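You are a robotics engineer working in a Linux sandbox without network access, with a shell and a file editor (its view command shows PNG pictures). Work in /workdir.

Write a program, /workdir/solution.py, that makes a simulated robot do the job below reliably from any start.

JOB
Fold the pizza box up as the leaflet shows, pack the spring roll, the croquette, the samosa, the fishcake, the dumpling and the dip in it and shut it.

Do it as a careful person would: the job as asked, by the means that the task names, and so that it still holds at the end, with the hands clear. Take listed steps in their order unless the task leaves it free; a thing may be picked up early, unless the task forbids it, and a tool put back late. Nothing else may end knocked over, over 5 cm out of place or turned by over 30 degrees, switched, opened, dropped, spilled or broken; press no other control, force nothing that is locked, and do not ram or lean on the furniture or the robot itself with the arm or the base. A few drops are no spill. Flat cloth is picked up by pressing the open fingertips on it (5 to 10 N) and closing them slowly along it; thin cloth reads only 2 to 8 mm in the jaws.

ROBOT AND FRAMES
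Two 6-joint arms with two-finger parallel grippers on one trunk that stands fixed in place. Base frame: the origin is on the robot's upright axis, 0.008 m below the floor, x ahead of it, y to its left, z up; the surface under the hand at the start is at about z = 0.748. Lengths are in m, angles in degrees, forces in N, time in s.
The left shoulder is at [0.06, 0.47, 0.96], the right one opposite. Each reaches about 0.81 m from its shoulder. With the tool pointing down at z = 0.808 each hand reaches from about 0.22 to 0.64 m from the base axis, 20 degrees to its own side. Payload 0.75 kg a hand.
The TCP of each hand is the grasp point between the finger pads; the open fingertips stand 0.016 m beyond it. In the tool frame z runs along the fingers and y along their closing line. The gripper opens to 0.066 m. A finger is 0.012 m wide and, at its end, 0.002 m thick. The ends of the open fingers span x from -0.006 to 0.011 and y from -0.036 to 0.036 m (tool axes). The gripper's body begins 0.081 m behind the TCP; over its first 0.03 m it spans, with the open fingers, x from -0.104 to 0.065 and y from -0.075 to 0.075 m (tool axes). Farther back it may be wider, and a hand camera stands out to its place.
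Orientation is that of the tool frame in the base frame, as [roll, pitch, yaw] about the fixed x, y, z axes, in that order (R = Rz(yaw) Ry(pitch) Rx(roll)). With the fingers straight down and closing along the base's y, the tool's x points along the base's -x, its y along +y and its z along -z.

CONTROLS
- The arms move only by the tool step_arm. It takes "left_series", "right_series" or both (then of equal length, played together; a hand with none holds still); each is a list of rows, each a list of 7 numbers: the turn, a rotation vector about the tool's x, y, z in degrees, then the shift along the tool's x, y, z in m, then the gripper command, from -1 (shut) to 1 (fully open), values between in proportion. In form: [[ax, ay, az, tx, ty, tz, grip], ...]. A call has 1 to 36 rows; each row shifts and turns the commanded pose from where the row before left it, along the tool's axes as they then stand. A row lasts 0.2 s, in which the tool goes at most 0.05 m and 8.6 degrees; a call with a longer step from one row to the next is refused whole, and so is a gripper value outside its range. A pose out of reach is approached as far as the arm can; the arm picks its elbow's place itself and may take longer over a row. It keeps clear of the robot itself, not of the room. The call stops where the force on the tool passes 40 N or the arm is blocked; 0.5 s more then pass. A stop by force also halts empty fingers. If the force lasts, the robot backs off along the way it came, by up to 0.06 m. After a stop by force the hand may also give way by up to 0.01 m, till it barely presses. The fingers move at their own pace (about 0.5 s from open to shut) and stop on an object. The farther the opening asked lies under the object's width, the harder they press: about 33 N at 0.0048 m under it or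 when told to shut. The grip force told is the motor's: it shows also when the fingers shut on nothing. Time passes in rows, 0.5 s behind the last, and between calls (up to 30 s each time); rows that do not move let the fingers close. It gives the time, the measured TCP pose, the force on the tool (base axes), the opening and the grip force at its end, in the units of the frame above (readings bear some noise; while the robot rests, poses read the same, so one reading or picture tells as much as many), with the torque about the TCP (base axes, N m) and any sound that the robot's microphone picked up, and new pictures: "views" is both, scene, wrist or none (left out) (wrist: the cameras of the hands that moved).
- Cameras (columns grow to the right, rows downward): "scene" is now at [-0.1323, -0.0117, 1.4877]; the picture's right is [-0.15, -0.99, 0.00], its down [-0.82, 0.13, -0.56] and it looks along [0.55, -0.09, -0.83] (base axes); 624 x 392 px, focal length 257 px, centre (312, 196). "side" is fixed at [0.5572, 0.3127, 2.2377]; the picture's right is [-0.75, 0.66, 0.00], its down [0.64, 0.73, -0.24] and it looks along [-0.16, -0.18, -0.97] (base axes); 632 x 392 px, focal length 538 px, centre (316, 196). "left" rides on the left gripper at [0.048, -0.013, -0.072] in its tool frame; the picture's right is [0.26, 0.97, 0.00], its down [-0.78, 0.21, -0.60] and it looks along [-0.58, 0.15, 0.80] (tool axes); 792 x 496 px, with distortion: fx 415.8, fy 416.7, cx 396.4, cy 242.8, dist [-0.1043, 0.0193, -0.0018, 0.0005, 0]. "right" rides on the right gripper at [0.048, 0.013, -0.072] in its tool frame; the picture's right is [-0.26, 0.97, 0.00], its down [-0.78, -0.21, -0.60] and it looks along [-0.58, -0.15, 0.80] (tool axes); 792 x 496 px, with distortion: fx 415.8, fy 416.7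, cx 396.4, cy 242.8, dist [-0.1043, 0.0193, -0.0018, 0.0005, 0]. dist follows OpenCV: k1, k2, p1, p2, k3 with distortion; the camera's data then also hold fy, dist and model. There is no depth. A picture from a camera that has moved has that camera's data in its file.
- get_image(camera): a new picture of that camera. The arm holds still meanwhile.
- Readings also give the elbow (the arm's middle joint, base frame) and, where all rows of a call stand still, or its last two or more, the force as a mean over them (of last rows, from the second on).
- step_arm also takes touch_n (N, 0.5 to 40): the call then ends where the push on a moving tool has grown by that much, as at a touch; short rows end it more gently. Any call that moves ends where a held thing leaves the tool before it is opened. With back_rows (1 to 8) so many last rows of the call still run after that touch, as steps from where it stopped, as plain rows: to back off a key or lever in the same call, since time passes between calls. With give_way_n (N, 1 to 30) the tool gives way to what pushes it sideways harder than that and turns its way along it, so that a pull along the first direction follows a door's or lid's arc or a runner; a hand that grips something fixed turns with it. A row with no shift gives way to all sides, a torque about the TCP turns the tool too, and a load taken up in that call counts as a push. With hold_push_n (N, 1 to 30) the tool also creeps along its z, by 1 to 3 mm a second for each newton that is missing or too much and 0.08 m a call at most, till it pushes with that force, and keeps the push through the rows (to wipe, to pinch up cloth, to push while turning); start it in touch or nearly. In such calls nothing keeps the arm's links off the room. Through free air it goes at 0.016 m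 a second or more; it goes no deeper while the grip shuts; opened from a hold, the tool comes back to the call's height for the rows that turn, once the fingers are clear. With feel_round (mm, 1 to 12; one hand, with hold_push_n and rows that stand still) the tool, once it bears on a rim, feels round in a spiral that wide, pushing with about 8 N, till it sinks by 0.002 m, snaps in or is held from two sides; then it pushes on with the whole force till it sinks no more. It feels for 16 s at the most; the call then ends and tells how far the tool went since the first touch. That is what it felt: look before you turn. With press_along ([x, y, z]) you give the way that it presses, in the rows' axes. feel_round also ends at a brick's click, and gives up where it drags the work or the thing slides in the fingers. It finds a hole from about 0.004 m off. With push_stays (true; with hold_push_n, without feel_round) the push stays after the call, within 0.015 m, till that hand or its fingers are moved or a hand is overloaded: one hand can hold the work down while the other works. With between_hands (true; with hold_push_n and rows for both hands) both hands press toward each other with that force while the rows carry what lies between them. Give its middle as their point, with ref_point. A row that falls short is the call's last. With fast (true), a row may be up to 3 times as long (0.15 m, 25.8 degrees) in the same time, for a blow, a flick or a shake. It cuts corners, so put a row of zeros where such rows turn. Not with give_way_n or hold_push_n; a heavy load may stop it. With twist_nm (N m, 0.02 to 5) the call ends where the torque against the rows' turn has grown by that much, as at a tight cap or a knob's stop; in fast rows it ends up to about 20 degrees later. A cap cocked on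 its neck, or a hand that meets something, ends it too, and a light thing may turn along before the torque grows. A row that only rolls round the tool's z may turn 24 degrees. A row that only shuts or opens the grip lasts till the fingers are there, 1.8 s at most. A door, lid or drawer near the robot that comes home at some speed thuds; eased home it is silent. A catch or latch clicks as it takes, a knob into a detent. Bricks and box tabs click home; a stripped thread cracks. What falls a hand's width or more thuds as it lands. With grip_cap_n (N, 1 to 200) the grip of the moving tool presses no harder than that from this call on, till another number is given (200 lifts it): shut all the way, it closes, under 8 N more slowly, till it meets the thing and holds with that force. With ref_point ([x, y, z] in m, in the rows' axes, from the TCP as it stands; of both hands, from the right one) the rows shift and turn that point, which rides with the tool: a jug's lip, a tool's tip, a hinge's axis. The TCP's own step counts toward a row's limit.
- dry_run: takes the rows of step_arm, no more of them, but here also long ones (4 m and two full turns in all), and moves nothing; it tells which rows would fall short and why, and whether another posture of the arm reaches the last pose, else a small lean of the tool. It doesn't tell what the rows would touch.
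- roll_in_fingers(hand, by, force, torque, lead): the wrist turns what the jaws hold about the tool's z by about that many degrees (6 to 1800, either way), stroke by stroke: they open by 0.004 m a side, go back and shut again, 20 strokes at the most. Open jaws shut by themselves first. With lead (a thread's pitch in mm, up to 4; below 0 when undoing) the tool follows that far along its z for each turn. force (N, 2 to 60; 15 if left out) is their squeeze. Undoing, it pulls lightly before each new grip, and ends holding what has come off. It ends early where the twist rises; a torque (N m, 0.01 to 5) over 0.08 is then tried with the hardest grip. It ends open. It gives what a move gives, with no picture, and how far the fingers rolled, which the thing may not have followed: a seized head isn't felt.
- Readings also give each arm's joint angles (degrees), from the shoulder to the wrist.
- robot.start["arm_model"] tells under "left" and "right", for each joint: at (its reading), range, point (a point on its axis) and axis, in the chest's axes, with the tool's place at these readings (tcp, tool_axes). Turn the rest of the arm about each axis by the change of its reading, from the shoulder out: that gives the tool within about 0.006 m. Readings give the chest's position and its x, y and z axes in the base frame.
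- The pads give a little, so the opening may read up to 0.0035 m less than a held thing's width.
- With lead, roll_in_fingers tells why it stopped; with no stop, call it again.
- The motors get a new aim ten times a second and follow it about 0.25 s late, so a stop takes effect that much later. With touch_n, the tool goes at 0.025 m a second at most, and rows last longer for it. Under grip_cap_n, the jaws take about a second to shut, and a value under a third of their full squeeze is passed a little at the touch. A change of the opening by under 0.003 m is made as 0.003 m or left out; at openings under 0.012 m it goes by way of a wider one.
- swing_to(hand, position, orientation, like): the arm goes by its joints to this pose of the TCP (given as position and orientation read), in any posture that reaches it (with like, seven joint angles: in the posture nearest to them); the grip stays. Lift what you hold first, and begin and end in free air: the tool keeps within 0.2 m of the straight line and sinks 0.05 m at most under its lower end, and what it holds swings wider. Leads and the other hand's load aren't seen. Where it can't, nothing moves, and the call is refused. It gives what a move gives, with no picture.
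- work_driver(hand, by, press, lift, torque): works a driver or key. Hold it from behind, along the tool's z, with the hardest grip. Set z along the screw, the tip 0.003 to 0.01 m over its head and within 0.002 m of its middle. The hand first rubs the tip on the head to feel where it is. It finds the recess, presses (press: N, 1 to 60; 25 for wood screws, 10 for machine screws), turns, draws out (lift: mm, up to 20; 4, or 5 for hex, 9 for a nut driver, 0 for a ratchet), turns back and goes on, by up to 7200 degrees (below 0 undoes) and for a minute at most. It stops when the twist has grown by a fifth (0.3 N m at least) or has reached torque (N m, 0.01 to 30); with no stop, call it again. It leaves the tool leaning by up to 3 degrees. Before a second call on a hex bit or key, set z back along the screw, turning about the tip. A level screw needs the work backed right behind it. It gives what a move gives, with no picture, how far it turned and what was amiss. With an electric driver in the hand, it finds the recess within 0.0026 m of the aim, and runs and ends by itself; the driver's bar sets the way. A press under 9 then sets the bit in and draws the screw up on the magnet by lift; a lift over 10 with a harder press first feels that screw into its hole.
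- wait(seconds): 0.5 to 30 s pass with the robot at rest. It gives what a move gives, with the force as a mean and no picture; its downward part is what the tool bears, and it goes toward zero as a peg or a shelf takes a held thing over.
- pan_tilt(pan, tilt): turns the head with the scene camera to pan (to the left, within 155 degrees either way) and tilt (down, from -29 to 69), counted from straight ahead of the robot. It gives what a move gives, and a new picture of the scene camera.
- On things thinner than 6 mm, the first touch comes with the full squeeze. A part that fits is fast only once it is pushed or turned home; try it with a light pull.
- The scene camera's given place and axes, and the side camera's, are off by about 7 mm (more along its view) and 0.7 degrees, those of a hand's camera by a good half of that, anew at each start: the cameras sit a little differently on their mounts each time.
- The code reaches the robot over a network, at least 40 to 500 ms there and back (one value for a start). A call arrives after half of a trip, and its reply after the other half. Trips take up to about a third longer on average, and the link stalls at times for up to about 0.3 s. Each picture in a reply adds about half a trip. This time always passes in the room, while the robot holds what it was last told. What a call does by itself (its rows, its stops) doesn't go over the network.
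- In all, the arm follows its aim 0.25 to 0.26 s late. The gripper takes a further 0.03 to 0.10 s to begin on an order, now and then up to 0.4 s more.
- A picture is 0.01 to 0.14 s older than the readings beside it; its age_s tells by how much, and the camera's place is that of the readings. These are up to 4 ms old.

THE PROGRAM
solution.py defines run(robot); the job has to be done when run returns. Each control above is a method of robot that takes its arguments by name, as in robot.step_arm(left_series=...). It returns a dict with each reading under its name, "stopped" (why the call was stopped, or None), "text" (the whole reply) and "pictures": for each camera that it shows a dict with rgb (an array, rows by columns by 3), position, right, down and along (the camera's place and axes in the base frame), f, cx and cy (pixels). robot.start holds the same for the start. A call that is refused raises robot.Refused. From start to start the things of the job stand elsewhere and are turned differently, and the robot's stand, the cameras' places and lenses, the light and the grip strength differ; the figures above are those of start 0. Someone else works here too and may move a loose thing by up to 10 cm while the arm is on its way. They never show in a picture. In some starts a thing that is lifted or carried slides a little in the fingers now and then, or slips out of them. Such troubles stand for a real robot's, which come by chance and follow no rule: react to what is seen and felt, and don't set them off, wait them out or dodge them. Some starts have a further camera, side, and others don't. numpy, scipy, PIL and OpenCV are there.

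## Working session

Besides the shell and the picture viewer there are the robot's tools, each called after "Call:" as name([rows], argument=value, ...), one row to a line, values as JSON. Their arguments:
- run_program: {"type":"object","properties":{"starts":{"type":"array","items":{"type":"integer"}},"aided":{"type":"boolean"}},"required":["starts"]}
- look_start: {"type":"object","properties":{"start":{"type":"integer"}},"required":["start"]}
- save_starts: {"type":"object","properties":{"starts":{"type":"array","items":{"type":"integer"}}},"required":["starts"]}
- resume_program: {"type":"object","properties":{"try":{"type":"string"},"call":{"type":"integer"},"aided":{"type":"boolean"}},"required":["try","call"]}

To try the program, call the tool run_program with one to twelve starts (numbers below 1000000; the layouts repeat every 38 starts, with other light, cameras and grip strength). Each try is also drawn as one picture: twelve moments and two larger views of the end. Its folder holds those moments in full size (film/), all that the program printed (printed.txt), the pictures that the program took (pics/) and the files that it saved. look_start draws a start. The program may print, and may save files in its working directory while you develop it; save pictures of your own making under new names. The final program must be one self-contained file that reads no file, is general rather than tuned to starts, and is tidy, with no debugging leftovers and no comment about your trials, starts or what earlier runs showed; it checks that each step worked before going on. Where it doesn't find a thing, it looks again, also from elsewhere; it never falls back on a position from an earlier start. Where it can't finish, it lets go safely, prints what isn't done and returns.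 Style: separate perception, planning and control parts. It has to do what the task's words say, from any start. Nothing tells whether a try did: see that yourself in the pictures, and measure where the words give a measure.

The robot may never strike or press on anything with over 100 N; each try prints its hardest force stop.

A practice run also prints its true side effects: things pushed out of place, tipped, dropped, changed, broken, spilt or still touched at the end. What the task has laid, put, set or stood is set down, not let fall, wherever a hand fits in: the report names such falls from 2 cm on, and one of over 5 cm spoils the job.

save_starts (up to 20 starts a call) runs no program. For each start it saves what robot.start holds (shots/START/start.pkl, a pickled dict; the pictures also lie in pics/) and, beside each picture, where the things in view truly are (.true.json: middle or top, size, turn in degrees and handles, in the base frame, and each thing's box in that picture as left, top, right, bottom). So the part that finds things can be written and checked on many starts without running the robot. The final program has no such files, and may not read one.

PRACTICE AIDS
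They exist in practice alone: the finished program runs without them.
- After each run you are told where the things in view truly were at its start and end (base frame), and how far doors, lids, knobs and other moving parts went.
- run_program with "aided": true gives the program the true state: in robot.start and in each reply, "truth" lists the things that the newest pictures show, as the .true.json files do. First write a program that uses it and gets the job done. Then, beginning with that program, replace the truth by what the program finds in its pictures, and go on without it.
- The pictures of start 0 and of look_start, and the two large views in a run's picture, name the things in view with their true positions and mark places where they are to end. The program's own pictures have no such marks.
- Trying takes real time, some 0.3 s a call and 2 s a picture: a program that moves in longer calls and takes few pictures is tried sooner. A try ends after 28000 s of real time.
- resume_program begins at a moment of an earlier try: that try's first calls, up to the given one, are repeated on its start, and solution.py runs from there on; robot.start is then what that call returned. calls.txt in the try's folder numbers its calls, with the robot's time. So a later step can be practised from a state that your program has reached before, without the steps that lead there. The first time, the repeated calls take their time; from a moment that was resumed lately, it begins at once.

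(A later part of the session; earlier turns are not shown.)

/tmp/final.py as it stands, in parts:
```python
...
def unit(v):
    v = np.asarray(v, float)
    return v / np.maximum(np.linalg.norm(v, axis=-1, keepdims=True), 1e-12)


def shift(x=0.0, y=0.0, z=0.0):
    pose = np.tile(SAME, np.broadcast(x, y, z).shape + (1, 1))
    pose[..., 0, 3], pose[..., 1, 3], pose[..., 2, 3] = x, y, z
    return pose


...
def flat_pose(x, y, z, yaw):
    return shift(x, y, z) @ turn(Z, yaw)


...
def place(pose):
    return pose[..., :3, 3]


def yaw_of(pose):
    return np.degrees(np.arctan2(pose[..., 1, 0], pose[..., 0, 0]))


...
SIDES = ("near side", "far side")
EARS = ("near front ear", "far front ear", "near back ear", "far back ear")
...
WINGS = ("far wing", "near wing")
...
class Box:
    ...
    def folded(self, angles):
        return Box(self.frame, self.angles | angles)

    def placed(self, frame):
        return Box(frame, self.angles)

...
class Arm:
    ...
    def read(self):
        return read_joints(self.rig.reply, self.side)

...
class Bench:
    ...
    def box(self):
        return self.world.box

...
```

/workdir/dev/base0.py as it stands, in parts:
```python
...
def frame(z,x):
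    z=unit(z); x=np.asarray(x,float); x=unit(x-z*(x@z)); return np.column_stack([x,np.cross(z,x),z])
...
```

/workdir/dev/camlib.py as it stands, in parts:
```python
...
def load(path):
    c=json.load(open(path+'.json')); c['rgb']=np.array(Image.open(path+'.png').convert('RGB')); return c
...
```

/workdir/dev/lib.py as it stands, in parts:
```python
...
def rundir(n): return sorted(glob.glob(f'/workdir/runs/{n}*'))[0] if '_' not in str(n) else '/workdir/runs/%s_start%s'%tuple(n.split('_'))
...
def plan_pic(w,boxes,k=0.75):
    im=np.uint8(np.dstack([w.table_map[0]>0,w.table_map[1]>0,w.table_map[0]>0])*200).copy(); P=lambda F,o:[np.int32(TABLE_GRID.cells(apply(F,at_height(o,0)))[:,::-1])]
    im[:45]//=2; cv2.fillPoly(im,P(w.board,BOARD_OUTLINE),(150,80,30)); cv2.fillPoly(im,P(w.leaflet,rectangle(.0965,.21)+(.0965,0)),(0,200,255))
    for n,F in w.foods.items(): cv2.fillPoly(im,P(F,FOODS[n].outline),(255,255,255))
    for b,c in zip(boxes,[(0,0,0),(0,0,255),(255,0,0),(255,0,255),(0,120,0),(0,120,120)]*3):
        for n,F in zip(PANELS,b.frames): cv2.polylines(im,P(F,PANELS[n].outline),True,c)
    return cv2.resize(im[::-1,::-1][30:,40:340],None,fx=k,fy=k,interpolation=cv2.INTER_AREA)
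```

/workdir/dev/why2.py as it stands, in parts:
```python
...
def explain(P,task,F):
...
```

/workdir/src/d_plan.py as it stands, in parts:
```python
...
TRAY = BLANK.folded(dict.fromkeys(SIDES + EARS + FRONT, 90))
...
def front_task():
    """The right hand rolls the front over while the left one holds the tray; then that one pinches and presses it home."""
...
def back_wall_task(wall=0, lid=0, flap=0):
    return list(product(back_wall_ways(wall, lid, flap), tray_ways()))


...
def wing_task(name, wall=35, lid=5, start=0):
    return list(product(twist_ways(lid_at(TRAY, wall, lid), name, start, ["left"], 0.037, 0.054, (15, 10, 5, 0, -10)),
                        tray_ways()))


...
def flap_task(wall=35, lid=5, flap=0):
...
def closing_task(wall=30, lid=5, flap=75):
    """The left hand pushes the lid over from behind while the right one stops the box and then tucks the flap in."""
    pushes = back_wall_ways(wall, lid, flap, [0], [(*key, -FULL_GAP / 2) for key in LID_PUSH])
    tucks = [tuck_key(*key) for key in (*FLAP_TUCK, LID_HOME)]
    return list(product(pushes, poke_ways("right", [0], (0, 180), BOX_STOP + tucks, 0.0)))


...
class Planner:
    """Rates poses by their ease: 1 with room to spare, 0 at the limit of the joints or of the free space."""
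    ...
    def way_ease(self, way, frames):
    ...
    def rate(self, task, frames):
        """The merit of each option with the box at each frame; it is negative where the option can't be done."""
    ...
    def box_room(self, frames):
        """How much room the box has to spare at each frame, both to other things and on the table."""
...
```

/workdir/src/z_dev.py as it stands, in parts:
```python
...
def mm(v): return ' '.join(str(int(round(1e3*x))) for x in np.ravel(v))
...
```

```bash
cd /workdir; for d in 101_start403 101_start404 104_start448; do grep "foods 0\|dip" runs/$d/out.txt | cut -c1-140; done; sed -n 1,300p src/c_see.py
```

```text
[60] foods 0 spr72:? cro75:? sam74:? fis79:? dum80:? dip80:?
[907] stage dip right tilt 15 merit 0.29 657 -242 754 -> 349 13 747
[910] foods 15 dip-7:none
[916] foods 16 dip66:?
[916] stage dip right tilt 0 merit 0.47 607 -288 754 -> 349 13 747
[920] foods 17 dip80:?
[941] foods 18 dip92:?
[60] foods 0 spr70:? cro78:? sam83:? fis78:? dum86:? dip95:?
[905] stage dip right tilt 0 merit 0.48 430 -243 753 -> 296 28 746
[909] foods 13 dip94:?
[918] stage dip right tilt 0 merit 0.48 431 -242 753 -> 296 28 746
[921] foods 14 dip-35:none
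[927] foods 15 dip81:?
[927] stage dip right tilt 0 merit 0.48 498 -278 753 -> 296 28 746
[930] foods 16 dip94:?
[950] foods 17 dip83:?
[60] foods 0 spr82:? cro84:? sam81:? fis77:? dum87:? dip93:?
[908] stage dip right tilt 25 merit 0.15 647 -165 746 -> 312 16 739
[911] foods 11 dip-4:none
[917] foods 12 dip81:?
[917] stage dip right tilt 15 merit 0.40 563 -163 746 -> 312 16 739
[920] foods 13 dip83:?
[935] foods 14 dip84:?
# ===========================================================================
# Perception: pictures
# ===========================================================================

CAMERAS = (*HANDS, "scene")
CARD_WARMTH = 0.31  # logarithm of the card's red over blue, against the table's
NOT_CARD = np.array([-2.75, 0, 3.75])  # colour weights that give 0 on card, however lit, and 1 on the table
BRIGHT = np.full(3, 2 / 3)
FIELD = at_height(list(product(np.arange(-1.3, 1.3, 0.016), np.arange(-0.85, 0.85, 0.016))), 1)  # rays through a picture
Edges = namedtuple("Edges", "parts points pixels normals weights")


class Calibration:
    """What has been learnt about the arms and the cameras."""

    def __init__(self):
        self.offsets = {side: np.zeros(6) for side in HANDS}  # true joint angles less the read ones
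        self.mounts = {camera: np.zeros(6) for camera in CAMERAS}  # steps from the nominal camera poses
        self.gains = {camera: np.ones(3) for camera in CAMERAS}  # colour gains that make the table grey


class View:
    """A picture with the stance that the robot had for it."""

    def __init__(self, reply, camera, calibration):
        self.camera, self.calibration, self.picture = camera, calibration, reply["pictures"][camera]
        self.joints = {side: read_joints(reply, side) for side in HANDS}
        self.gaps = {side: reply[f"{side}_finger_gap"] for side in HANDS}
        self.hidden = self.robot_mask()
        colour = cv2.GaussianBlur(self.picture["rgb"].astype(np.float32), (0, 0), 1.0) + 3
        self.colour = colour / np.percentile(colour[..., 0][~self.hidden], 80)

    @property
    def eye(self):
        """The camera's pose by the present calibration."""
        if self.camera in HANDS:
            side = self.camera
            nominal = forward(side, self.joints[side] + self.calibration.offsets[side]) @ CAMERA_MOUNT[side]
        else:
            nominal = shift(*self.picture["position"]) @ axes(self.picture["along"], np.array(self.picture["right"]))
        return nominal @ step_pose(self.calibration.mounts[self.camera])

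    def project(self, points, eye):
        lens = self.picture
        x, y, z = np.moveaxis((points - place(eye)) @ eye[:3, :3], -1, 0)
        x, y = x / np.maximum(z, 0.002), y / np.maximum(z, 0.002)
        if lens.get("dist") is not None:
            k1, k2, p1, p2, k3 = lens["dist"]
            r2 = np.minimum(x * x + y * y, 4)
            gain = 1 + r2 * (k1 + r2 * (k2 + r2 * k3)) + 2 * np.clip(p1 * y + p2 * x, -0.1, 0.1)
            x, y = x * gain + p2 * r2, y * gain + p1 * r2
        return np.stack([lens["f"] * x + lens["cx"], lens.get("fy", lens["f"]) * y + lens["cy"]], -1)

    def pixels_a_metre(self, points, eye):
        return self.picture["f"] / np.maximum((points - place(eye)) @ eye[:3, 2], 0.04)

    def robot_mask(self):
        mask, eye = np.zeros(self.picture["rgb"].shape[:2], np.uint8), self.eye
        far = apply(eye, 2 * FIELD)
        for pixel in self.project(far[depth_behind(ROBOT_BODY, place(eye), far) < 0], eye).astype(int).tolist():
            cv2.circle(mask, pixel, 6, 1, -1)
        for side in HANDS:
            if side == self.camera:
                sections = ((0.002, 0.006, 0.004), (-0.03, 0.016, 0.012), (-0.045, 0.023, 0.021), (-0.062, 0.031, 0.03))
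                finger = np.array([(x, self.gaps[side] / 2 + y, z) for z, half, thick in sections
                                   for x in (-half, half) for y in (-0.002, thick)])
                mount = CAMERA_MOUNT[side] @ step_pose(self.calibration.mounts[side])
                for s in 1, -1:
                    cv2.fillConvexPoly(mask, cv2.convexHull(np.int32(self.project(finger * (1, s, 1), mount))), 1)
            else:
                balls = arm_balls(side, self.joints[side] + self.calibration.offsets[side], self.gaps[side])
                radii = (BALL_RADII + 0.006) * self.pixels_a_metre(balls, eye)
                ahead = (balls - place(eye)) @ eye[:3, 2] > 0.03
                for middle, radius in zip(self.project(balls, eye)[ahead], radii[ahead]):
                    cv2.circle(mask, middle.astype(int).tolist(), int(radius), 1, -1)
        return mask > 0

    @cached_property
    def open_colour(self):
        return np.where(self.hidden[..., None], np.nan, self.colour).astype(np.float32)

    def colours(self, pixels):
        """Colours at pixels, the lit table being about (1, 1, 1); NaN on the robot and outside the picture."""
        grid = np.float32(np.clip(pixels, -9, 9999)).reshape(-1, pixels.shape[-2], 2)
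        found = cv2.remap(self.open_colour, grid, None, cv2.INTER_LINEAR, borderValue=(np.nan,) * 3)
        return found.reshape(*pixels.shape[:-1], 3) * self.calibration.gains[self.camera]

    def across(self, points, along, outward, eye):
        """Pixels of points on an edge, and the picture's direction straight out across the edge."""
        pixels = self.project(points, eye)
        normals = unit((self.project(points + 1e-4 * along, eye) - pixels)[..., ::-1] * (1, -1))
        out = np.sum(normals * (self.project(points + 1e-4 * outward, eye) - pixels), -1, keepdims=True)
        return pixels, np.where(out < 0, -normals, normals)


def warmth(colours):
    return np.log(colours[..., 0] / colours[..., 2])


def strongest_rise(profiles, steps, reach, either_way=False):
    """Where along each profile (sampled at the steps, in pixels) it rises most within reach, and by how much."""
    rise, steps = profiles[:, 8:] - profiles[:, :-8], steps[4:-4]
    rise = np.nan_to_num(np.where(either_way, abs(rise), rise))
    best = (rise * np.maximum(1 - (steps / (reach + 2)) ** 4, 0)).argmax(1)
    strength = rise[np.arange(len(rise)), best]
    share = np.maximum(rise - 0.7 * strength[:, None], 0) * (abs(steps - steps[best, None]) < 3.5)
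    return share @ steps / (share.sum(1) + 1e-9), strength


# ===========================================================================
# Perception: finding things in views from above
# ===========================================================================

class Grid:
    """Level cells over a part of the table."""

    def __init__(self, low, high, cell):
        self.low, self.cell = np.asarray(low, float), cell
        self.xy = np.stack(np.meshgrid(*[np.arange(a, b, cell) for a, b in zip(low, high)], indexing="ij"), -1)

    def cells(self, points):
        return (points[..., :2] - self.low) / self.cell

    def covered(self, frame, outlines):
        return filled([self.cells(apply(frame, at_height(outline, 0))) for outline in outlines], self.xy.shape[:2])

    def colours(self, views, z, solids=()):
        """The median of what the views show at the height z; NaN where none shows it."""
        points = at_height(self.xy.reshape(-1, 2), z)
        layers = []
        for view in views:
            pixels = view.project(points, view.eye)
            pixels[depth_behind([*ROBOT_BODY, *solids], place(view.eye), points) < 0] = -9
            layers.append(view.colours(pixels.reshape(self.xy.shape)))
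        layers = np.array(layers)
        order = np.argsort(layers.sum(-1, keepdims=True), 0)
        middle = np.take_along_axis(order, np.isfinite(layers[..., :1]).sum(0, keepdims=True) // 2, 0)
        return np.take_along_axis(layers, middle, 0)[0]

    def search(self, layers, band, yaws, spread=(0, 0), bonus=0):
        """Where a pattern fits best: score, x, y and yaw.

        Each layer gives outlines, a map of what belongs inside them and one of what belongs in a band round them.
        Seen aslant, the top and the foot of a rounded thing stand off its outline by the spread.
        """
        size = max(np.linalg.norm(outline, axis=1).max() for outlines, _, _ in layers for outline in outlines)
        half = int((size + band + np.linalg.norm(spread)) / self.cell) + 1
        found = []
        for yaw in yaws:
            score = np.zeros(self.xy.shape[:2]) + bonus
            for outlines, inside, outside in layers:
                turned = [outline @ turn(Z, -yaw)[:2, :2] for outline in outlines]
                shape = filled([np.vstack([rim, 0.7 * rim + spread, 0.7 * rim - spread]) / self.cell + half for rim in turned],
                               (2 * half + 1,) * 2)
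                ring = (distance_transform_edt(~shape) * self.cell < band) & ~shape
                for values, mask in (inside, shape), (outside, ring):
                    score += cv2.filter2D(np.float32(np.nan_to_num(values)), -1, np.float32(mask / mask.sum()),
                                          borderType=cv2.BORDER_CONSTANT) / (2 * len(layers))
            best = cv2.GaussianBlur(score, (0, 0), 0.002 / self.cell).argmax()
            found.append((score.flat[best], *self.xy.reshape(-1, 2)[best], yaw))
        return max(found)


def filled(polygons, shape):
    mask = np.zeros(shape, np.uint8)
    for polygon in polygons:
        cv2.fillConvexPoly(mask, cv2.convexHull(np.int32(np.round(polygon[:, ::-1] * 16))), 1, shift=4)
    return mask > 0


def likeness(value, wanted, within):
    """1 near the wanted value, 0 at the given distance from it, -1 far off."""
    return np.clip(2.5 * (1 - abs(value - wanted) / within), -1, 1)


TABLE_GRID = Grid((0.0, -0.7), (1.0, 0.95), 0.004)
TABLE_GUESS = 0.742


def learn_table_colour(views, world=None):
    """Sets each camera's gains by the table round the blank or, before that is found, by the brightest ground."""
    if world is None:
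        points = at_height(Grid((0.25, -0.3), (0.55, 0.6), 0.01).xy.reshape(-1, 2), TABLE_GUESS)
    else:
        away = distance_transform_edt(~TABLE_GRID.covered(world.box.frame, BLANK_OUTLINES)) * TABLE_GRID.cell
        points = at_height(TABLE_GRID.xy[(away > 0.012) & (away < 0.04)], world.table_height)
    for camera in CAMERAS:
        colours = np.vstack([view.colours(view.project(points, view.eye)) for view in views if view.camera == camera])
        colours = colours[np.isfinite(colours[:, 0])]
        if len(colours) > 50:
            colours = colours[colours[:, 2] >= np.percentile(colours[:, 2], 85 if world is None else 40)]
            views[0].calibration.gains[camera] *= np.median(colours[:, :1] / colours, axis=0)


def find_things(views, table_height, least_score=0.33):
    """Finds the flat blank, the board and the leaflet."""
    def found(name, layers, yaws, taken=False):
        score, x, y, yaw = TABLE_GRID.search(layers, 0.028, yaws, bonus=-1.0 * taken)
        SCORES[name]=score #DBG
        if score < least_score:
            raise Setback(f"the {name} was not found")
        return flat_pose(x, y, table_height, yaw)

    colours = TABLE_GRID.colours(views, table_height + 0.005)
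    card = likeness(warmth(colours), CARD_WARMTH + 0.06, 0.22)
    box = found("blank", [(BLANK_OUTLINES, card, -card)], range(-90, 91, 2))
    slate = np.minimum(likeness(warmth(colours), -0.4, 0.22), likeness(colours[..., 2], 0.55, 0.35))
    board = found("board", [([BOARD_OUTLINE], slate, likeness(warmth(colours), 0.1, 0.25))], range(0, 180, 3))
    layers = []
    for outline in LEAFLET_PICTURES:
        middle = apply(LEAFLET_FACE, at_height(outline, 0)).mean(0)
        warm = warmth(TABLE_GRID.colours(views, table_height + middle[2]))
        layers.append(([circle(0.03) + middle[:2]], likeness(warm, 0.5, 0.35), likeness(warm, -0.1, 0.22)))
    leaflet = found("leaflet", layers, range(-60, 61, 2), TABLE_GRID.covered(box, [np.vstack(BLANK_OUTLINES)]))
    return World(Box(box @ shift(z=CARD / 2)), board, leaflet)


def map_table(views, world):
    """For each cell, how far it lies within the table, and how far from the other things that lie there."""
    def depth_within(mask):
        return (distance_transform_edt(mask) - distance_transform_edt(~mask)) * TABLE_GRID.cell

    def smoothed(mask):
        return cv2.medianBlur(np.uint8(mask), 7) > 0

    colours = TABLE_GRID.colours(views, world.table_height, [LEAFLET.at(world.leaflet)])
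    known = (TABLE_GRID.covered(world.box.frame, BLANK_OUTLINES) | TABLE_GRID.covered(world.board, [BOARD_OUTLINE])
             | TABLE_GRID.covered(world.leaflet, [rectangle(0.12, 0.23) + (0.1, 0)]))
    gaudy = smoothed((warmth(colours) > 0.6) | (colours[..., 0] > 1.3 * colours[..., 1])) & (depth_within(known) < -0.03)
    pieces, _ = label(smoothed(known | ((warmth(colours) > -0.09) & (colours[..., 0] > 0.45))) & ~gaudy)
    ground = pieces == pieces[tuple(TABLE_GRID.cells(place(world.box.frame)).astype(int))]
    ground &= filled([np.argwhere(ground & (depth_within(known) < -0.012))], ground.shape)  # the blank may overhang
    before_edge = (np.cumsum(ground, 0) == 0) & ground.any(0)
    return np.array([depth_within(ground), depth_within((ground | before_edge) & ~gaudy)])


def roundness(colours, radius):
    """How well the edges at the radius (in cells) round each cell follow a circle, from -1 to 1."""
    def twice_turned(vectors, faint):
        return vectors ** 2 / (abs(vectors) ** 2 + faint ** 2)

    down, across = np.gradient(cv2.GaussianBlur(np.log(colours[..., 1]), (0, 0), 0.8))
    edges = twice_turned(np.nan_to_num(down + 1j * across), 0.012)
    steps = np.arange(-int(radius) - 2, int(radius) + 3)
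    spokes = steps[:, None] + 1j * steps
    ring = np.maximum(2 - abs(abs(spokes) - radius), 0)
    return fftconvolve(edges, twice_turned(spokes.conj(), 0.1) * ring / ring.sum(), "same").real


def food_cues(colours, food, cell):
    """Maps of what speaks for the food's inside, for its surroundings and, as white hardly stands out, for its rim."""
    warm, red = warmth(colours), np.log(colours[..., 0] / colours[..., 1])
    if food.tint[0] > CARD_WARMTH:
        kind = np.minimum(likeness(warm, 1.2, 0.62), likeness(red / np.maximum(warm, 0.1), 0.37, 0.2))
        hue = likeness(red / np.maximum(warm, 0.1), food.tint[1] / food.tint[0], 0.08)
        return np.minimum(kind, 0.75 + 0.25 * hue), -kind, np.zeros(kind.shape)
    kind = np.minimum(likeness(warm, 0, 0.28), likeness(colours[..., 0], 1.4, 0.9))
    hue = likeness(2 * red - warm, 2 * food.tint[1] - food.tint[0], 0.1)
    return np.minimum(kind, 0.75 + 0.25 * hue), 0.3 * (kind < 0), roundness(colours, food.outline.max() / cell) - 0.6


def find_foods(views, names, middle, reach, height, solids=()):
    """Finds those of the foods that stand at the given height within reach of a place; their frames by name."""
    grid = Grid(middle[:2] - reach - 0.05, middle[:2] + reach + 0.05, 0.0015)
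    taken, found = np.zeros(grid.xy.shape[:2], bool), {}
    eyes = np.array([place(view.eye) - height * Z for view in views])
    steepness = (1 + (cdist(eyes[:, :2], grid.xy.reshape(-1, 2)) / eyes[:, 2:]) ** 2).reshape(-1, 1, *taken.shape) ** -4

    @cache
    def cues(name):
        food = FOODS[name]
        maps = np.array([food_cues(grid.colours([view], height + food.height * food.widest, solids), food, grid.cell)
                         for view in views])
        weights = steepness * np.isfinite(maps[:, :1])
        return *np.nansum(weights * maps[:, :2], 0) / (weights.sum(0) + 1e-6), maps[:, 2].max(0)

    def search(name):
        food, (inside, outside, rim) = FOODS[name], cues(name)
        spread = 0.85 * food.height * (1 - food.widest) * np.mean((middle - eyes)[:, :2] / eyes[:, 2:], 0)
        layer = [food.outline], np.where(taken, -1, inside), np.where(taken, 0.3, outside)
        return grid.search([layer], 0.007, range(0, food.period, 12 if reach else 3), spread, rim), name

    while len(found) < len(names):
        (score, x, y, yaw), name = max(search(name) for name in names if name not in found)
        SCORES[name]=score #DBG
        if score < 0.45:
            break
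        found[name] = flat_pose(x, y, height, yaw)
        taken |= grid.covered(found[name], [1.1 * FOODS[name].outline])
    return found


SCORES={} #DBG
# ===========================================================================
# Perception: fitting the models to the edges in the pictures
# ===========================================================================

PARTS = [*PANELS, "board", "leaflet"]
```

```bash
cd /workdir; sed -n 300,545p src/c_see.py; cat src/j_shut.py
```

```text
def part_rims():
    """Points round all flat parts: their part, place, outward direction and half thickness."""
    shapes = [(name, panel.outline, 0.006, CARD / 2) for name, panel in PANELS.items()]
    shapes += [("board", BOARD_OUTLINE, 0.012, BOARD_HEIGHT / 2)]
    shapes += [("leaflet", outline, 0.012, 0.0) for outline in LEAFLET_PICTURES]
    rows = [(PARTS.index(name), point, outward, half)
            for name, outline, spacing, half in shapes for point, outward in zip(*rim_of(outline, spacing))]
    return [np.array(column) for column in zip(*rows)]


RIM_PARTS, RIM_POINTS, RIM_OUTWARD, RIM_HALF = part_rims()


def part_frames(world):
    return np.concatenate([world.box.frames, [world.board @ shift(z=BOARD_HEIGHT / 2), world.leaflet @ LEAFLET_FACE]])


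def moved(frames, points, share=1):
    """Takes each point by its own frame to the base frame; with a share of 0, each direction."""
    return np.einsum("...ij,...j->...i", frames[..., :3, :3], points) + share * place(frames)


def match_edges(view, eye, world, names, metres, pixels):
    """Finds the outlines of the named parts in a view, within the given metres plus pixels of where they are expected.

    All points of the outline that should show are returned; those that were not found have no weight.
    """
    chosen = np.isin(RIM_PARTS, [PARTS.index(name) for name in names])
    parts, points, outward = RIM_PARTS[chosen], RIM_POINTS[chosen], RIM_OUTWARD[chosen]
    frames, origin = part_frames(world)[parts], place(eye)
    sight = moved(inverse(frames), origin) - points
    points = points - np.sign(sight[:, 2:] * np.sum(sight * outward, 1, keepdims=True)) * RIM_HALF[chosen, None] * Z
    along, spots = moved(frames, np.cross(Z, outward), 0), moved(frames, points)
    beside = unit(np.cross(along, spots - origin))
    beside *= np.sign(np.sum(beside * moved(frames, outward + np.sign(points * Z), 0), 1, keepdims=True))
    behind = depth_behind(world.box.solids, origin, spots + 0.003 * beside)
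    on_card = np.isfinite(np.minimum(behind, depth_behind(world.box.solids, origin, spots + 0.008 * beside)))
    middles, normals = view.across(spots, along, beside, eye)
    shown = depth_behind([*world.box.solids, *ROBOT_BODY, LEAFLET.at(world.leaflet)], origin, spots) > -0.003
    shown &= np.isfinite(view.colours(middles[:, None] + normals[:, None] * [[-3], [3]])).all((1, 2))
    shown &= ~on_card | (np.isfinite(behind) & (behind > 0.015))
    if not shown.any():
        return Edges(parts[:0], points[:0], middles[:0], normals[:0], np.zeros(0))
    parts, points, middles, normals, on_card = parts[shown], points[shown], middles[shown], normals[shown], on_card[shown]
    reach = pixels + metres * view.pixels_a_metre(spots[shown], eye)[:, None]
    steps = np.arange(-int(reach.max()) - 5, int(reach.max()) + 5.1, 0.5)
    colours = view.colours(middles[:, None] + normals[:, None] * steps[:, None])
    mix = np.where((on_card | (parts == PARTS.index("board")))[:, None], BRIGHT, NOT_CARD)
    offsets, strength = strongest_rise(np.einsum("nsc,nc->ns", colours, mix), steps, reach, on_card[:, None])
    return Edges(parts, points, middles + normals * offsets[:, None], normals,
                 (strength > 0.22) * np.where(on_card, 0.5, 1.0))


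def outline_share(views, world, name):
    """How much of a thing's outline the views bear out."""
    weights = np.concatenate([match_edges(view, view.eye, world, [name], 0, 5).weights for view in views])
    return weights.sum() / (len(weights) + 15)


def misfit(view, eye, frames, edges):
    """Pixels by which each edge point is off."""
    return np.sum((view.project(moved(frames[edges.parts], edges.points), eye) - edges.pixels) * edges.normals, 1)


def softened(errors, scale):
    """Lets errors beyond the scale count for ever less."""
    return np.sign(errors) * np.sqrt(np.log1p((errors / scale) ** 2))


MOUNT_SPREAD = np.array([0.3, 0.3, 0.3, 0.004, 0.004, 0.004])
OFFSET_SPREAD = np.array([0.8, 0.6, 0.8, 2.5, 2.5, 2.5])


def match_fingers(views):
    """Finds the open fingers' edges in the views of one hand, and by them how its camera sits."""
    view, rows = views[0], []
    for s in 1, -1:
        for start, end, count in (((-0.0039, 0, 0), (0.0038, 0, 0), 6),
                                  ((-0.00545, 0.0001, -0.002), (-0.01315, 0.0018, -0.03), 8),
                                  ((0.0054, 0.0027, -0.002), (0.01215, 0.00655, -0.025), 8)):
            line = np.linspace(start, end, count)
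            rows += [np.multiply((p + Y * FULL_GAP / 2, unit(line[-1] - line[0]), p - (0, 0.002, -0.015)), (1, s, 1))
                     for p in line]
    points, along, outward = np.moveaxis(rows, 1, 0)
    light = np.sqrt(np.mean([other.colour.mean(2) for other in views], axis=0))
    mount = np.zeros(6)

    def eye(step):
        return CAMERA_MOUNT[view.camera] @ step_pose(step)

    for reach in 35, 20, 8, 4, 3:
        middles, normals = view.across(points, along, outward, eye(mount))
        steps = np.arange(-reach - 5, reach + 5.1, 0.5)
        lines = middles[:, None] + normals[:, None] * steps[:, None]
        offsets, _ = strongest_rise(map_coordinates(light, [lines[..., 1], lines[..., 0]], order=1), steps, reach)
        edges = Edges(np.zeros(len(points), int), points, middles + normals * offsets[:, None], normals, 1)
        mount = least_squares(lambda step: np.r_[softened(misfit(view, eye(step), SAME[None], edges), reach / 3),
                                                 step / MOUNT_SPREAD], mount, x_scale=MOUNT_SPREAD).x
    view.calibration.mounts[view.camera] = mount
    return edges


def calibrate(views, fingers, world, reaches):
    """Fits the joints' offsets, the cameras' mounts and the things' places to all views together."""
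    calibration = views[0].calibration
    spread = np.r_[np.tile(OFFSET_SPREAD, 2), np.tile(MOUNT_SPREAD, 2), 2 * MOUNT_SPREAD,
                   np.tile([0.05, 0.05, 10], 3), 0.02]

    def adopt(x):
        calibration.offsets = dict(zip(HANDS, x[:12].reshape(2, 6)))
        calibration.mounts = dict(zip(CAMERAS, x[12:30].reshape(3, 6)))
        box, board, leaflet = [frame @ flat_pose(dx, dy, x[39], yaw) for frame, (dx, dy, yaw)
                               in zip((world.box.frame, world.board, world.leaflet), x[30:39].reshape(3, 3))]
        return World(Box(box), board, leaflet)

    def errors(x):
        frames, parts = part_frames(adopt(x)), [x / spread]
        for view, edges in zip(views, matches):
            off = softened(misfit(view, view.eye, frames, edges), reach / 3) * reach / 3
            parts.append(off * edges.weights * (4 if view.camera == "scene" else 2) / np.sqrt(len(off) + 20))
        for side in HANDS:
            view = next(view for view in views if view.camera == side)
            eye = CAMERA_MOUNT[side] @ step_pose(calibration.mounts[side])
            parts.append(softened(misfit(view, eye, SAME[None], fingers[side]), 2))
        return np.concatenate(parts)

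    for reach in reaches:
        matches = [match_edges(view, view.eye, world, PARTS, 0, reach / (3 if view.camera == "scene" else 1))
                   for view in views]
        start = np.concatenate([*calibration.offsets.values(), *calibration.mounts.values(), np.zeros(10)])
        world = adopt(least_squares(errors, start, x_scale=spread, max_nfev=8, method="lm").x)
    return world


# ===========================================================================
# Perception: following the box as it is folded and moved
# ===========================================================================

def contrast(views, guesses, names, every):
    """For a stack of guessed boxes, how plainly the views show edges round the named panels."""
    chosen = np.flatnonzero(np.isin(RIM_PARTS, [PARTS.index(name) for name in names]))[::every]
    frames = guesses.frames[:, RIM_PARTS[chosen]]
    spots = moved(frames, RIM_POINTS[chosen])
    along, outward = [moved(frames, way, 0) for way in (np.cross(Z, RIM_OUTWARD[chosen]), RIM_OUTWARD[chosen])]
    total = 0
    for view in views:
        pixels, normals = view.across(spots, along, outward, view.eye)
        step = normals * (1 + 0.005 * view.pixels_a_metre(spots, view.eye))[..., None]
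        inner, outer = view.colours(pixels - step), view.colours(pixels + step)
        edge = np.clip(np.maximum((outer - inner) @ NOT_CARD, abs((outer - inner) @ BRIGHT)), 0, 0.5)
        total += np.nansum(edge - np.clip(inner @ NOT_CARD - 0.4, 0, 0.5), -1)
    return total


def search_place(views, box, names, metres, degrees):
    offsets = np.arange(-metres, metres + 0.001, 0.006)
    x, y = np.reshape(np.meshgrid(offsets, offsets), (2, -1))
    found = []
    for yaw in range(-degrees, degrees + 1, max(degrees // 25, 2)):
        frames = box.frame @ flat_pose(x, y, 0, yaw)
        scores = contrast(views, box.placed(frames), names, 4)
        found.append((scores.max(), frames[scores.argmax()]))
    return box.placed(max(found, key=lambda pair: pair[0])[1])


def search_angles(views, box, ranges):
    """Tries the angles in the ranges, crease by crease; creases that lie close one after another are tried together."""
    chains = [chain for chain in (FRONT, BACK) if set(chain) <= set(ranges)]
    for group in chains + [[name] for name in PANELS if name in ranges and name not in sum(chains, ())]:
        angles = np.array(list(product(*[np.arange(ranges[name][0], ranges[name][1] + 1, max(2.0, 4 * len(group) - 6))
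                                         for name in group])))
        scores = contrast(views, box.folded(dict(zip(group, angles.T))), carried_by(group), len(group))
        box = box.folded(dict(zip(group, angles[scores.argmax()])))
    return box


def fit_box(views, world, box, names):
    """Fits the box's place and the named creases to the edges in the views, as the first view's hand has it.

    Gives the box, the share of its outline that was found, and for each crease the length of edge that bears it out.
    """
    play = np.array([0.25, 0.25, 0.25, 0.002, 0.002, 0.002])
    spread = np.r_[0.01, 0.01, 3, [8] * len(names), play * (1, 1, 1, 0.25, 0.25, 0.25), np.tile(play, len(views) - 1)]
    eyes = [view.eye for view in views]

    def unpack(x):
        angles = {name: box.angles[name] + change for name, change in zip(names, x[3:])}
        guess = box.placed(box.frame @ flat_pose(x[0], x[1], 0, x[2])).folded(angles)
        steps = x[3 + len(names):].reshape(-1, 6)
        return World(guess, world.board, world.leaflet), [eye @ step_pose(step) for eye, step in zip(eyes, steps)]

    def match(x, metres):
        guess, looks = unpack(x)
        matches = [match_edges(view, eye, guess, PANELS, metres, 2) for view, eye in zip(views, looks)]
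        scales = [0.7 + metres / 4 * view.pixels_a_metre(moved(guess.box.frames[edges.parts], edges.points), eye)
                  for view, eye, edges in zip(views, looks, matches)]
        return matches, np.concatenate(scales), np.concatenate([edges.weights for edges in matches])

    def offsets(x):
        guess, looks = unpack(x)
        return np.concatenate([misfit(view, eye, guess.box.frames, edges) for view, eye, edges in zip(views, looks, matches)])

    x = np.zeros(len(spread))
    for metres in 0.008, 0.005, 0.003:
        matches, scales, weights = match(x, metres)
        x = least_squares(lambda x: np.r_[softened(offsets(x), scales) * weights * 0.7, x / spread], x,
                          x_scale=spread, max_nfev=6).x
    parts = np.concatenate([edges.parts for edges in matches])
    votes = np.where((weights > 0) & (abs(offsets(x)) < 2.2 * scales), 1, -1)
    support = {name: 0.006 * votes[np.isin(parts, [PARTS.index(part) for part in carried_by([name])])].sum() for name in names}
    return unpack(x)[0].box, (votes > 0).sum() / (len(votes) + 15), support


def near_present(box, names, within):
    return {name: (max(box.angles[name] - within, 0), box.angles[name] + within) for name in names}


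def track_box(views, world, ranges):
    """The box as the views show it, the creases named in ranges being sought anew; raises if they leave it in doubt."""
    def fit(metres, degrees, sought=ranges, handicap=0.0):
        guess = search_place(views, world.box, set(PANELS) - carried_by(sought), metres, degrees)
        box, share, support = fit_box(views, world, search_angles(views, guess, sought), loose)
        return box, share - handicap, support

    lid_is_up = sum(world.box.angles[name] for name in BACK) > 10
    loose = [name for name in PANELS if name in ranges or lid_is_up and name in BACK]
    fits = [fit(0, 0), fit(0.018, 6)]
    if "front wall" in ranges:  # it may have fallen back flat
        fits.append(fit(0.018, 6, dict.fromkeys(FRONT, (0, 12))))
    if lid_is_up and "lid" not in ranges:  # it may have been brushed
        fits.append(fit(0.018, 6, ranges | near_present(world.box, BACK, 30), 0.05))
    for enough, degrees in (0.7, 40), (0.6, 100):
        if max(share for _, share, _ in fits) < enough:
            fits.append(fit(0.132, degrees))
    box, share, support = max(fits, key=lambda found: found[1])
    if share < 0.6:
        raise Setback("the box was not seen clearly")
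    for name in set(ranges) - set(FRONT[1:]):
        if support[name] < 0.04:
            raise Setback(f"the {name} was not seen clearly")
    return box


# ===========================================================================
# Control: shutting the box
# ===========================================================================

def push_lid_over(bench, push, stop):
    """While the box is stopped from the front, one finger stands the back wall up and the other one tips the lid.

    Tells whether the wings went in; if not, the lid is let back.
    """
    pusher, stopper = bench.arms[push.side], bench.arms[stop.side]
    pose, backward = partial(push.pose, bench.box), bench.box.frame[:3, 1]
    stops = stop.pose(bench.box, *np.transpose(BOX_STOP))
    bench.travel(stopper, stops[0], 0)
    stopper.move(stops[1])
    stopper.settle()
    stopper.move(stops[2], metres=0.005)
    bench.doubt = dict.fromkeys(BACK, (0, 70))
    pusher.move(*pose(*np.transpose(behind_lid(*rounded_angles(bench.box, LID))))[1:-1], gap=0, squeeze=FULL_SQUEEZE)
    pusher.settle()
    snap('left','scene') #DBG
    pusher.move(pose(0.185, 0.006, -48), *pose(*np.transpose(BACK_WALL_PUSH))[:-1], metres=0.008)
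    stopper.stay(2, push=3 * backward, finger=0)
    snap('left','scene') #DBG
    for share in np.linspace(0, 1, 5)[1:]:
        key = np.add(np.multiply(BACK_WALL_PUSH[-2], 1 - share), np.multiply(LID_PUSH[0], share))
        pusher.move(*[pose(*key, -share * FULL_GAP / 2)] * 2, gap=share * FULL_GAP)
        snap('left','scene') #DBG
    path = pose(*np.transpose(LID_PUSH), -FULL_GAP / 2)
    pusher.move(path[1], metres=0.003, push=-4 * backward, finger=pusher.finger_toward(-Z))
    snap('left','scene') #DBG
    pusher.move(path[2], degrees=2)
    snap('left','scene') #DBG
    pusher.move(path[3], degrees=1, push=0)
    dbg('pusher lag',mm(pusher.lag)) #DBG
    stopper.stay(2, push=0)
    stopper.move(stops[1], stops[0] @ shift(z=-0.02))
    if pusher.lag < 0.012:
        stopper.move(stop.pose(bench.box, *tuck_key(*FLAP_TUCK[0])) @ shift(z=-0.03), gap=FULL_GAP)
        bench.expect({"back wall": 90, "lid": 64})
        bench.doubt = {"lid": (25, 80)}
        bench.look(stopper, roam=False)
        if bench.box.angles["lid"] > 50:
            return True
    pusher.move(path[1], path[0], degrees=4)
    bench.doubt = dict.fromkeys(BACK, (0, 70)) | dict.fromkeys((*WINGS, "lid flap"), (40, 110))
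    leave_lid(bench, push)
    return False


def tuck_flap(bench, way):
    """One finger brings the lid down while the other pushes the flap in, the farther the more often it meets the wall."""
    arm = bench.arms[way.side]

    def lead(keys, **options):
        for lid, lean, gap in keys:
            arm.move(*[way.pose(bench.box, *tuck_key(lid, lean, gap, **options))] * 3,
                     gap=gap, squeeze=FULL_SQUEEZE, metres=0.005, degrees=3)
            snap('right','scene') #DBG

    lead(FLAP_TUCK[:1])
    arm.settle()
    lead(FLAP_TUCK[1:2])
    for reach in 0.164, 0.157, 0.15:
        lead(FLAP_TUCK[2:4], reach=reach)
        if not arm.is_held_up(0.005):
            lead(FLAP_TUCK[4:])
            return
    raise Setback("the flap does not go in behind the front wall")


def press_lid_home(bench, way):
    arm = bench.arms[way.side]
    arm.move(way.pose(bench.box, *tuck_key(*LID_HOME)), metres=0.005, degrees=3, gap=LID_HOME[2])
    arm.press(-6 * Z, arm.finger_toward(Z))
    bench.rig.wait(30)
    snap('right','scene') #DBG
    arm.stay(2, push=0)
    arm.back_off(0.09, metres=0.008)


def lid_opening(box):
    return 180 - sum(box.angles[name] for name in BACK)


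def shut_box(bench):
    for attempt in attempts(lambda: lid_opening(bench.box) < 3.3, "the lid does not stay shut"):
        ranges = {"back wall": (40, 92), "lid": (20, 96)}
        if lid_opening(bench.box) < 12:  # the flap is still inside
            stop, = bench.get_ready(lid_press_task())
            bench.doubt = ranges
            press_lid_home(bench, stop)
        else:
            bench.doubt = {"lid flap": (30, 100)} if attempt else {}
            push, stop = bench.get_ready(closing_task(*rounded_angles(bench.box, LID)))
            if not push_lid_over(bench, push, stop):
                fold_wings(bench)
                bring_box_near(bench)
                continue
            bench.doubt = ranges
            tuck_flap(bench, stop)
            press_lid_home(bench, stop)
            bench.arms[push.side].back_off(0.08, metres=0.01)
        bench.expect(dict.fromkeys(LID + WINGS, 90))
        bench.stand_back(bench.arms[stop.side])
```

```bash
cd /workdir; export OMP_NUM_THREADS=1; cat dev/stands.py | head -20; cat > /tmp/a.py <<'E'
exec(open('dev/lib.py').read())
from multiprocessing import Pool
def best(P,tasks):
    now=P.world.box.frame
    x,y,yaw=np.reshape(np.meshgrid(np.arange(0.3,0.66,0.0125),np.arange(-0.1,0.4,0.0125),np.arange(-72,25,6)),(3,-1)); F=flat_pose(x,y,now[2,3],yaw)
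    room=np.concatenate([P.box_room(F[i:i+1000]) for i in range(0,len(F),1000)]); F=F[room>-0.004]
    if not len(F): return 'noroom'
    out=''
    for n,t in tasks:
        m=P.rate(t,F).max(0); j=m.argmax(); out+=' %s %.2f[%s y%d]'%(n,m[j],mm(place(F[j])[:2]/10),round(yaw_of(F[j])))
    return out
def one(s):
    n,b=load(rundir(s)+'/ck_0.pkl'); w=b.world; P=Planner(w,b.rig.calibration); home=w.board; foods=dict(w.foods); out=s; blank=w.box
    d=unit([0.64,-0.77]) if s!='094_96' else np.array([0,-1.])
    for k in 0,0.04,0.1,0.16,0.22,0.28:
        T=shift(*d*k); w.board=T@home; w.foods={n:T@F for n,F in foods.items()}; out+='\n  %.2f'%k
        w.box=blank.folded(dict.fromkeys(SIDES+EARS,90)); out+=best(P,[('R',front_task())])
        w.box=TRAY.placed(blank.frame); out+=best(P,[('L',back_wall_task())])
        w.box=w.box.folded({'back wall':30,'lid':10,'lid flap':75,'near wing':90,'far wing':90}); out+=best(P,[('wf',wing_task(WINGS[0])),('wn',wing_task(WINGS[1])),('f',flap_task())])
        w.foods={}; out+=best(P,[('C',closing_task())])
    return out
for r in Pool(2).imap(one,'094_91 094_129 094_271 094_96'.split()): print(r)
E
time python3 /tmp/a.py
```

```text
exec(open('/workdir/dev/lib.py').read())
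def boxof(s):
    T=things(s); b=T.get('pizza box')
    return None if b is None else flat_pose(*b['centre'],b['yaw'])
same=[]
for s in sorted((int(x) for x in os.listdir("shots")),key=lambda s:(s%38,s)):
    if s<38 or s<int(sys.argv[1]): continue
    A,B=boxof(s%38),boxof(s)
    if B is None: print(s,s%38,'no box',list(things(s))[:3]); continue
    D=A@inverse(B)
    if is_near(A,B,0.025,2): same.append(s)
    else: print(s,s%38,'box',mm(place(B)[:2]),round(yaw_of(B)),'robot moved',mm(place(D)),round(yaw_of(D)))
print('same',same)
094_91
  0.00 R -2.78[55 24 y-30] L 0.76[48 16 y-12] wf 0.35[53 15 y6] wn 0.94[46 16 y-18] f 0.86[46 16 y-18] C -1.00[55 7 y-54]
  0.04 R -0.32[49 25 y-24] L 0.86[48 16 y-6] wf 0.81[48 16 y6] wn 1.00[50 12 y-24] f 1.00[46 15 y-12] C -1.00[55 7 y-54]
  0.10 R 0.17[46 19 y-54] L 0.86[45 12 y-12] wf 1.00[44 11 y6] wn 1.00[53 9 y-18] f 1.00[49 10 y-12] C 0.86[45 12 y-12]
  0.16 R 0.42[46 20 y-24] L 0.86[49 10 y0] wf 1.00[38 2 y18] wn 1.00[54 5 y-18] f 1.00[40 5 y6] C 0.86[45 12 y-12]
  0.22 R 0.63[35 1 y-18] L 0.86[39 -1 y6] wf 1.00[30 -6 y0] wn 1.00[34 -1 y-12] f 1.00[31 -4 y-12] C 0.86[39 -1 y6]
  0.28 R 0.66[35 1 y-18] L 0.86[39 -1 y6] wf 1.00[30 -10 y0] wn 1.00[35 -10 y-24] f 1.00[31 -4 y-12] C 0.86[39 -1 y6]
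094_129
  0.00 R -0.68[53 20 y-42] L 0.86[51 12 y6] wf 0.86[50 11 y12] wn 1.00[58 6 y-12] f 1.00[50 12 y-12] C 0.86[48 10 y-12]
  0.04 R -0.18[50 12 y-66] L 0.86[51 11 y18] wf 1.00[50 11 y18] wn 1.00[58 6 y-6] f 1.00[46 7 y-12] C 0.86[49 7 y-12]
  0.10 R -0.18[50 12 y-66] L 0.86[49 7 y-6] wf 1.00[44 4 y12] wn 1.00[53 2 y-18] f 1.00[44 4 y-6] C 0.86[45 5 y-6]
  0.16 R -0.18[50 12 y-66] L 0.86[45 2 y6] wf 1.00[39 -3 y12] wn 1.00[44 0 y-6] f 1.00[44 2 y-12] C 0.86[48 4 y6]
  0.22 R -0.18[50 12 y-66] L 0.86[38 -4 y0] wf 1.00[39 -10 y12] wn 1.00[34 -10 y-24] f 1.00[38 -3 y-18] C 0.86[38 -4 y0]
  0.28 R -0.18[50 12 y-66] L 0.86[43 -10 y12] wf 1.00[32 -10 y0] wn 1.00[34 -10 y-24] f 1.00[38 -3 y-18] C 0.86[38 -4 y0]
094_271
  0.00 R -2.01[51 21 y-72] L 0.86[48 17 y-6] wf 0.75[48 17 y-6] wn 0.95[49 17 y-12] f 0.93[48 17 y-6] C -1.00[48 17 y-12]
  0.04 R 0.73[48 21 y-54] L 0.86[46 15 y-6] wf 1.00[46 16 y12] wn 1.00[45 15 y-6] f 1.00[45 15 y-6] C 0.61[31 -1 y-12]
  0.10 R 0.73[48 21 y-54] L 0.86[51 11 y-6] wf 1.00[30 -3 y0] wn 1.00[45 10 y6] f 1.00[31 0 y-12] C 0.86[38 7 y-18]
  0.16 R 0.73[48 21 y-54] L 0.86[36 -5 y-18] wf 1.00[34 -8 y0] wn 1.00[36 -10 y-24] f 1.00[35 -1 y-18] C 0.86[36 1 y6]
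  0.22 R 0.73[48 21 y-54] L 0.86[38 -6 y-12] wf 1.00[36 -10 y18] wn 1.00[36 -10 y-24] f 1.00[35 -1 y-18] C 0.86[36 1 y6]
  0.28 R 0.73[48 21 y-54] L 0.86[38 -6 y-12] wf 1.00[36 -10 y18] wn 1.00[36 -10 y-24] f 1.00[35 -1 y-18] C 0.86[49 -3 y18]
094_96
  0.00 R -0.13[31 32 y6] L 0.86[39 22 y6] wf 1.00[36 22 y12] wn 0.95[40 22 y0] f 1.00[36 22 y12] C -1.00[34 19 y-54]
  0.04 R 0.37[35 30 y0] L 0.86[39 20 y6] wf 1.00[35 17 y18] wn 1.00[41 19 y-6] f 1.00[35 17 y18] C 0.76[32 20 y-6]
  0.10 R 0.85[36 27 y0] L 0.86[38 16 y6] wf 1.00[35 11 y18] wn 1.00[43 12 y-12] f 1.00[35 11 y18] C 0.86[36 12 y6]
  0.16 R 1.00[38 22 y0] L 0.86[34 14 y-6] wf 1.00[34 5 y12] wn 1.00[44 6 y-6] f 1.00[34 5 y12] C 0.86[39 11 y12]
  0.22 R 1.00[38 16 y0] L 0.86[38 5 y-6] wf 1.00[32 0 y6] wn 1.00[45 0 y-12] f 1.00[34 1 y0] C 0.86[38 5 y-6]
  0.28 R 1.00[38 15 y0] L 0.86[34 -1 y-12] wf 1.00[36 -6 y12] wn 1.00[44 -5 y-18] f 1.00[39 -3 y-18] C 0.86[34 -1 y-12]
real	4m9.660s
user	6m48.092s
sys	1m14.838s
```

```bash
cd /workdir; export OMP_NUM_THREADS=1; python3 dev/stands.py 0 | awk '$2==15||$2==5||$2==20||$1=="same"'; cat > /tmp/a.py <<'E'
__name__='x'
exec(open('dev/why2.py').read())
n,b=load(rundir('094_129')+'/ck_0.pkl'); w=b.world; P=Planner(w,b.rig.calibration); print(b.rig.calibration.offsets)
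T=shift(*unit([0.64,-0.77])*0.22); w.board=T@w.board; w.foods={n:T@F for n,F in w.foods.items()}; w.box=w.box.folded(dict.fromkeys(SIDES+EARS,90))
bs=[]
for x,y,yaw in (0.46,0.13,-24),(0.42,0.08,-24),(0.36,0.0,-18):
    F=flat_pose(x,y,w.box.frame[2,3],yaw); bs.append(w.box.placed(F)); print(x,y,yaw,'room %.1f'%(P.box_room(F[None])[0]*1e3),'merit %.2f'%P.rate(front_task(),F[None]).max(),[round(max(P.way_ease(way,F[None])[0] for way in {o[k] for o in front_task()}),2) for k in range(4)])
explain(P,front_task(),bs[0].frame)
cv2.imwrite('/tmp/m.png',plan_pic(w,bs,2))
E
rm -f /tmp/m.png; python3 /tmp/a.py
```

```text
43 5 box 386 220 -13 robot moved -50 50 -17 0
271 5 box 636 309 -58 robot moved 105 -398 -14 45
53 15 box 345 194 20 robot moved 182 303 -18 -45
91 15 box 626 273 -25 robot moved -63 -77 -1 0
129 15 box 633 203 -25 robot moved -70 -7 -16 0
167 15 box 626 274 -25 robot moved -63 -78 -5 0
205 15 box 626 273 -25 robot moved -63 -77 -12 0
243 15 box 626 273 -25 robot moved -63 -77 -1 0
281 15 box 626 274 -25 robot moved -63 -78 -9 0
96 20 box 405 352 -13 robot moved -47 -53 -16 0
210 20 box 405 352 -13 robot moved -47 -53 -17 0
same [38, 39, 229, 119, 157, 195, 233, 82, 83, 84, 85, 86, 87, 88, 89, 128, 166, 92, 93, 94, 95, 58, 134, 172, 248, 286, 97, 98, 99, 100, 101, 102, 103, 104, 105, 106, 107, 108, 109, 110, 111, 112, 113]
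{'left': array([-0.121,  0.09 ,  0.005,  1.443,  1.189, -0.113]), 'right': array([ 0.355,  0.277, -0.418,  0.061, -0.032,  0.292])}
0.46 0.13 -24 room -20.3 merit -1.61 [np.float64(-0.59), np.float64(-1.3), np.float64(1.0), np.float64(1.0)]
0.42 0.08 -24 room -21.6 merit -0.71 [np.float64(-0.65), np.float64(0.15), np.float64(1.0), np.float64(1.0)]
0.36 0.0 -18 room -27.0 merit -1.13 [np.float64(0.35), np.float64(0.96), np.float64(0.77), np.float64(-1.6)]
   r[-0.068, 0] j5@1=-0.5
   l['ns', -0.04, 0, 1] j5@2=3.4 foot -1.84
   l[0, 90] j2@1=1.6
   l[0, 270] j2@1=1.6
   l[-0.04, 90] j2@1=2.4
   l[-0.04, 270] j2@1=2.3
   l['ns', -0.04, 0, -1] j5@2=3.4 foot -1.84
   l['ns', -0.04, -20, 1] j5@2=3.3 foot -1.84
   l['ns', -0.04, -20, -1] j5@2=3.3 foot -1.84
   l['ns', -0.04, -35, 1] j2@2=3.5 foot -1.84
   l['ns', -0.04, -35, -1] j2@2=3.6 foot -1.84
   l['ns', 0, 0, 1] j5@2=3.6 foot -1.30
   l['ns', 0, 0, -1] j5@2=3.6 foot -1.30
   l['ns', 0, -20, 1] j5@2=3.2 foot -1.30
   l['ns', 0, -20, -1] j5@2=3.2 foot -1.30
   l['ns', 0, -35, 1] j2@2=3.5 foot -1.30
   l['ns', 0, -35, -1] j2@2=3.6 foot -1.30
   r[0.068, 180] j6@2=0.6
   l[-0.068, 180] j6@0=2.4
   l[0, 90] j2@1=1.6
   l[0, 270] j2@1=1.6
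   l[-0.04, 90] j2@1=2.4
   l[-0.04, 270] j2@1=2.3
```

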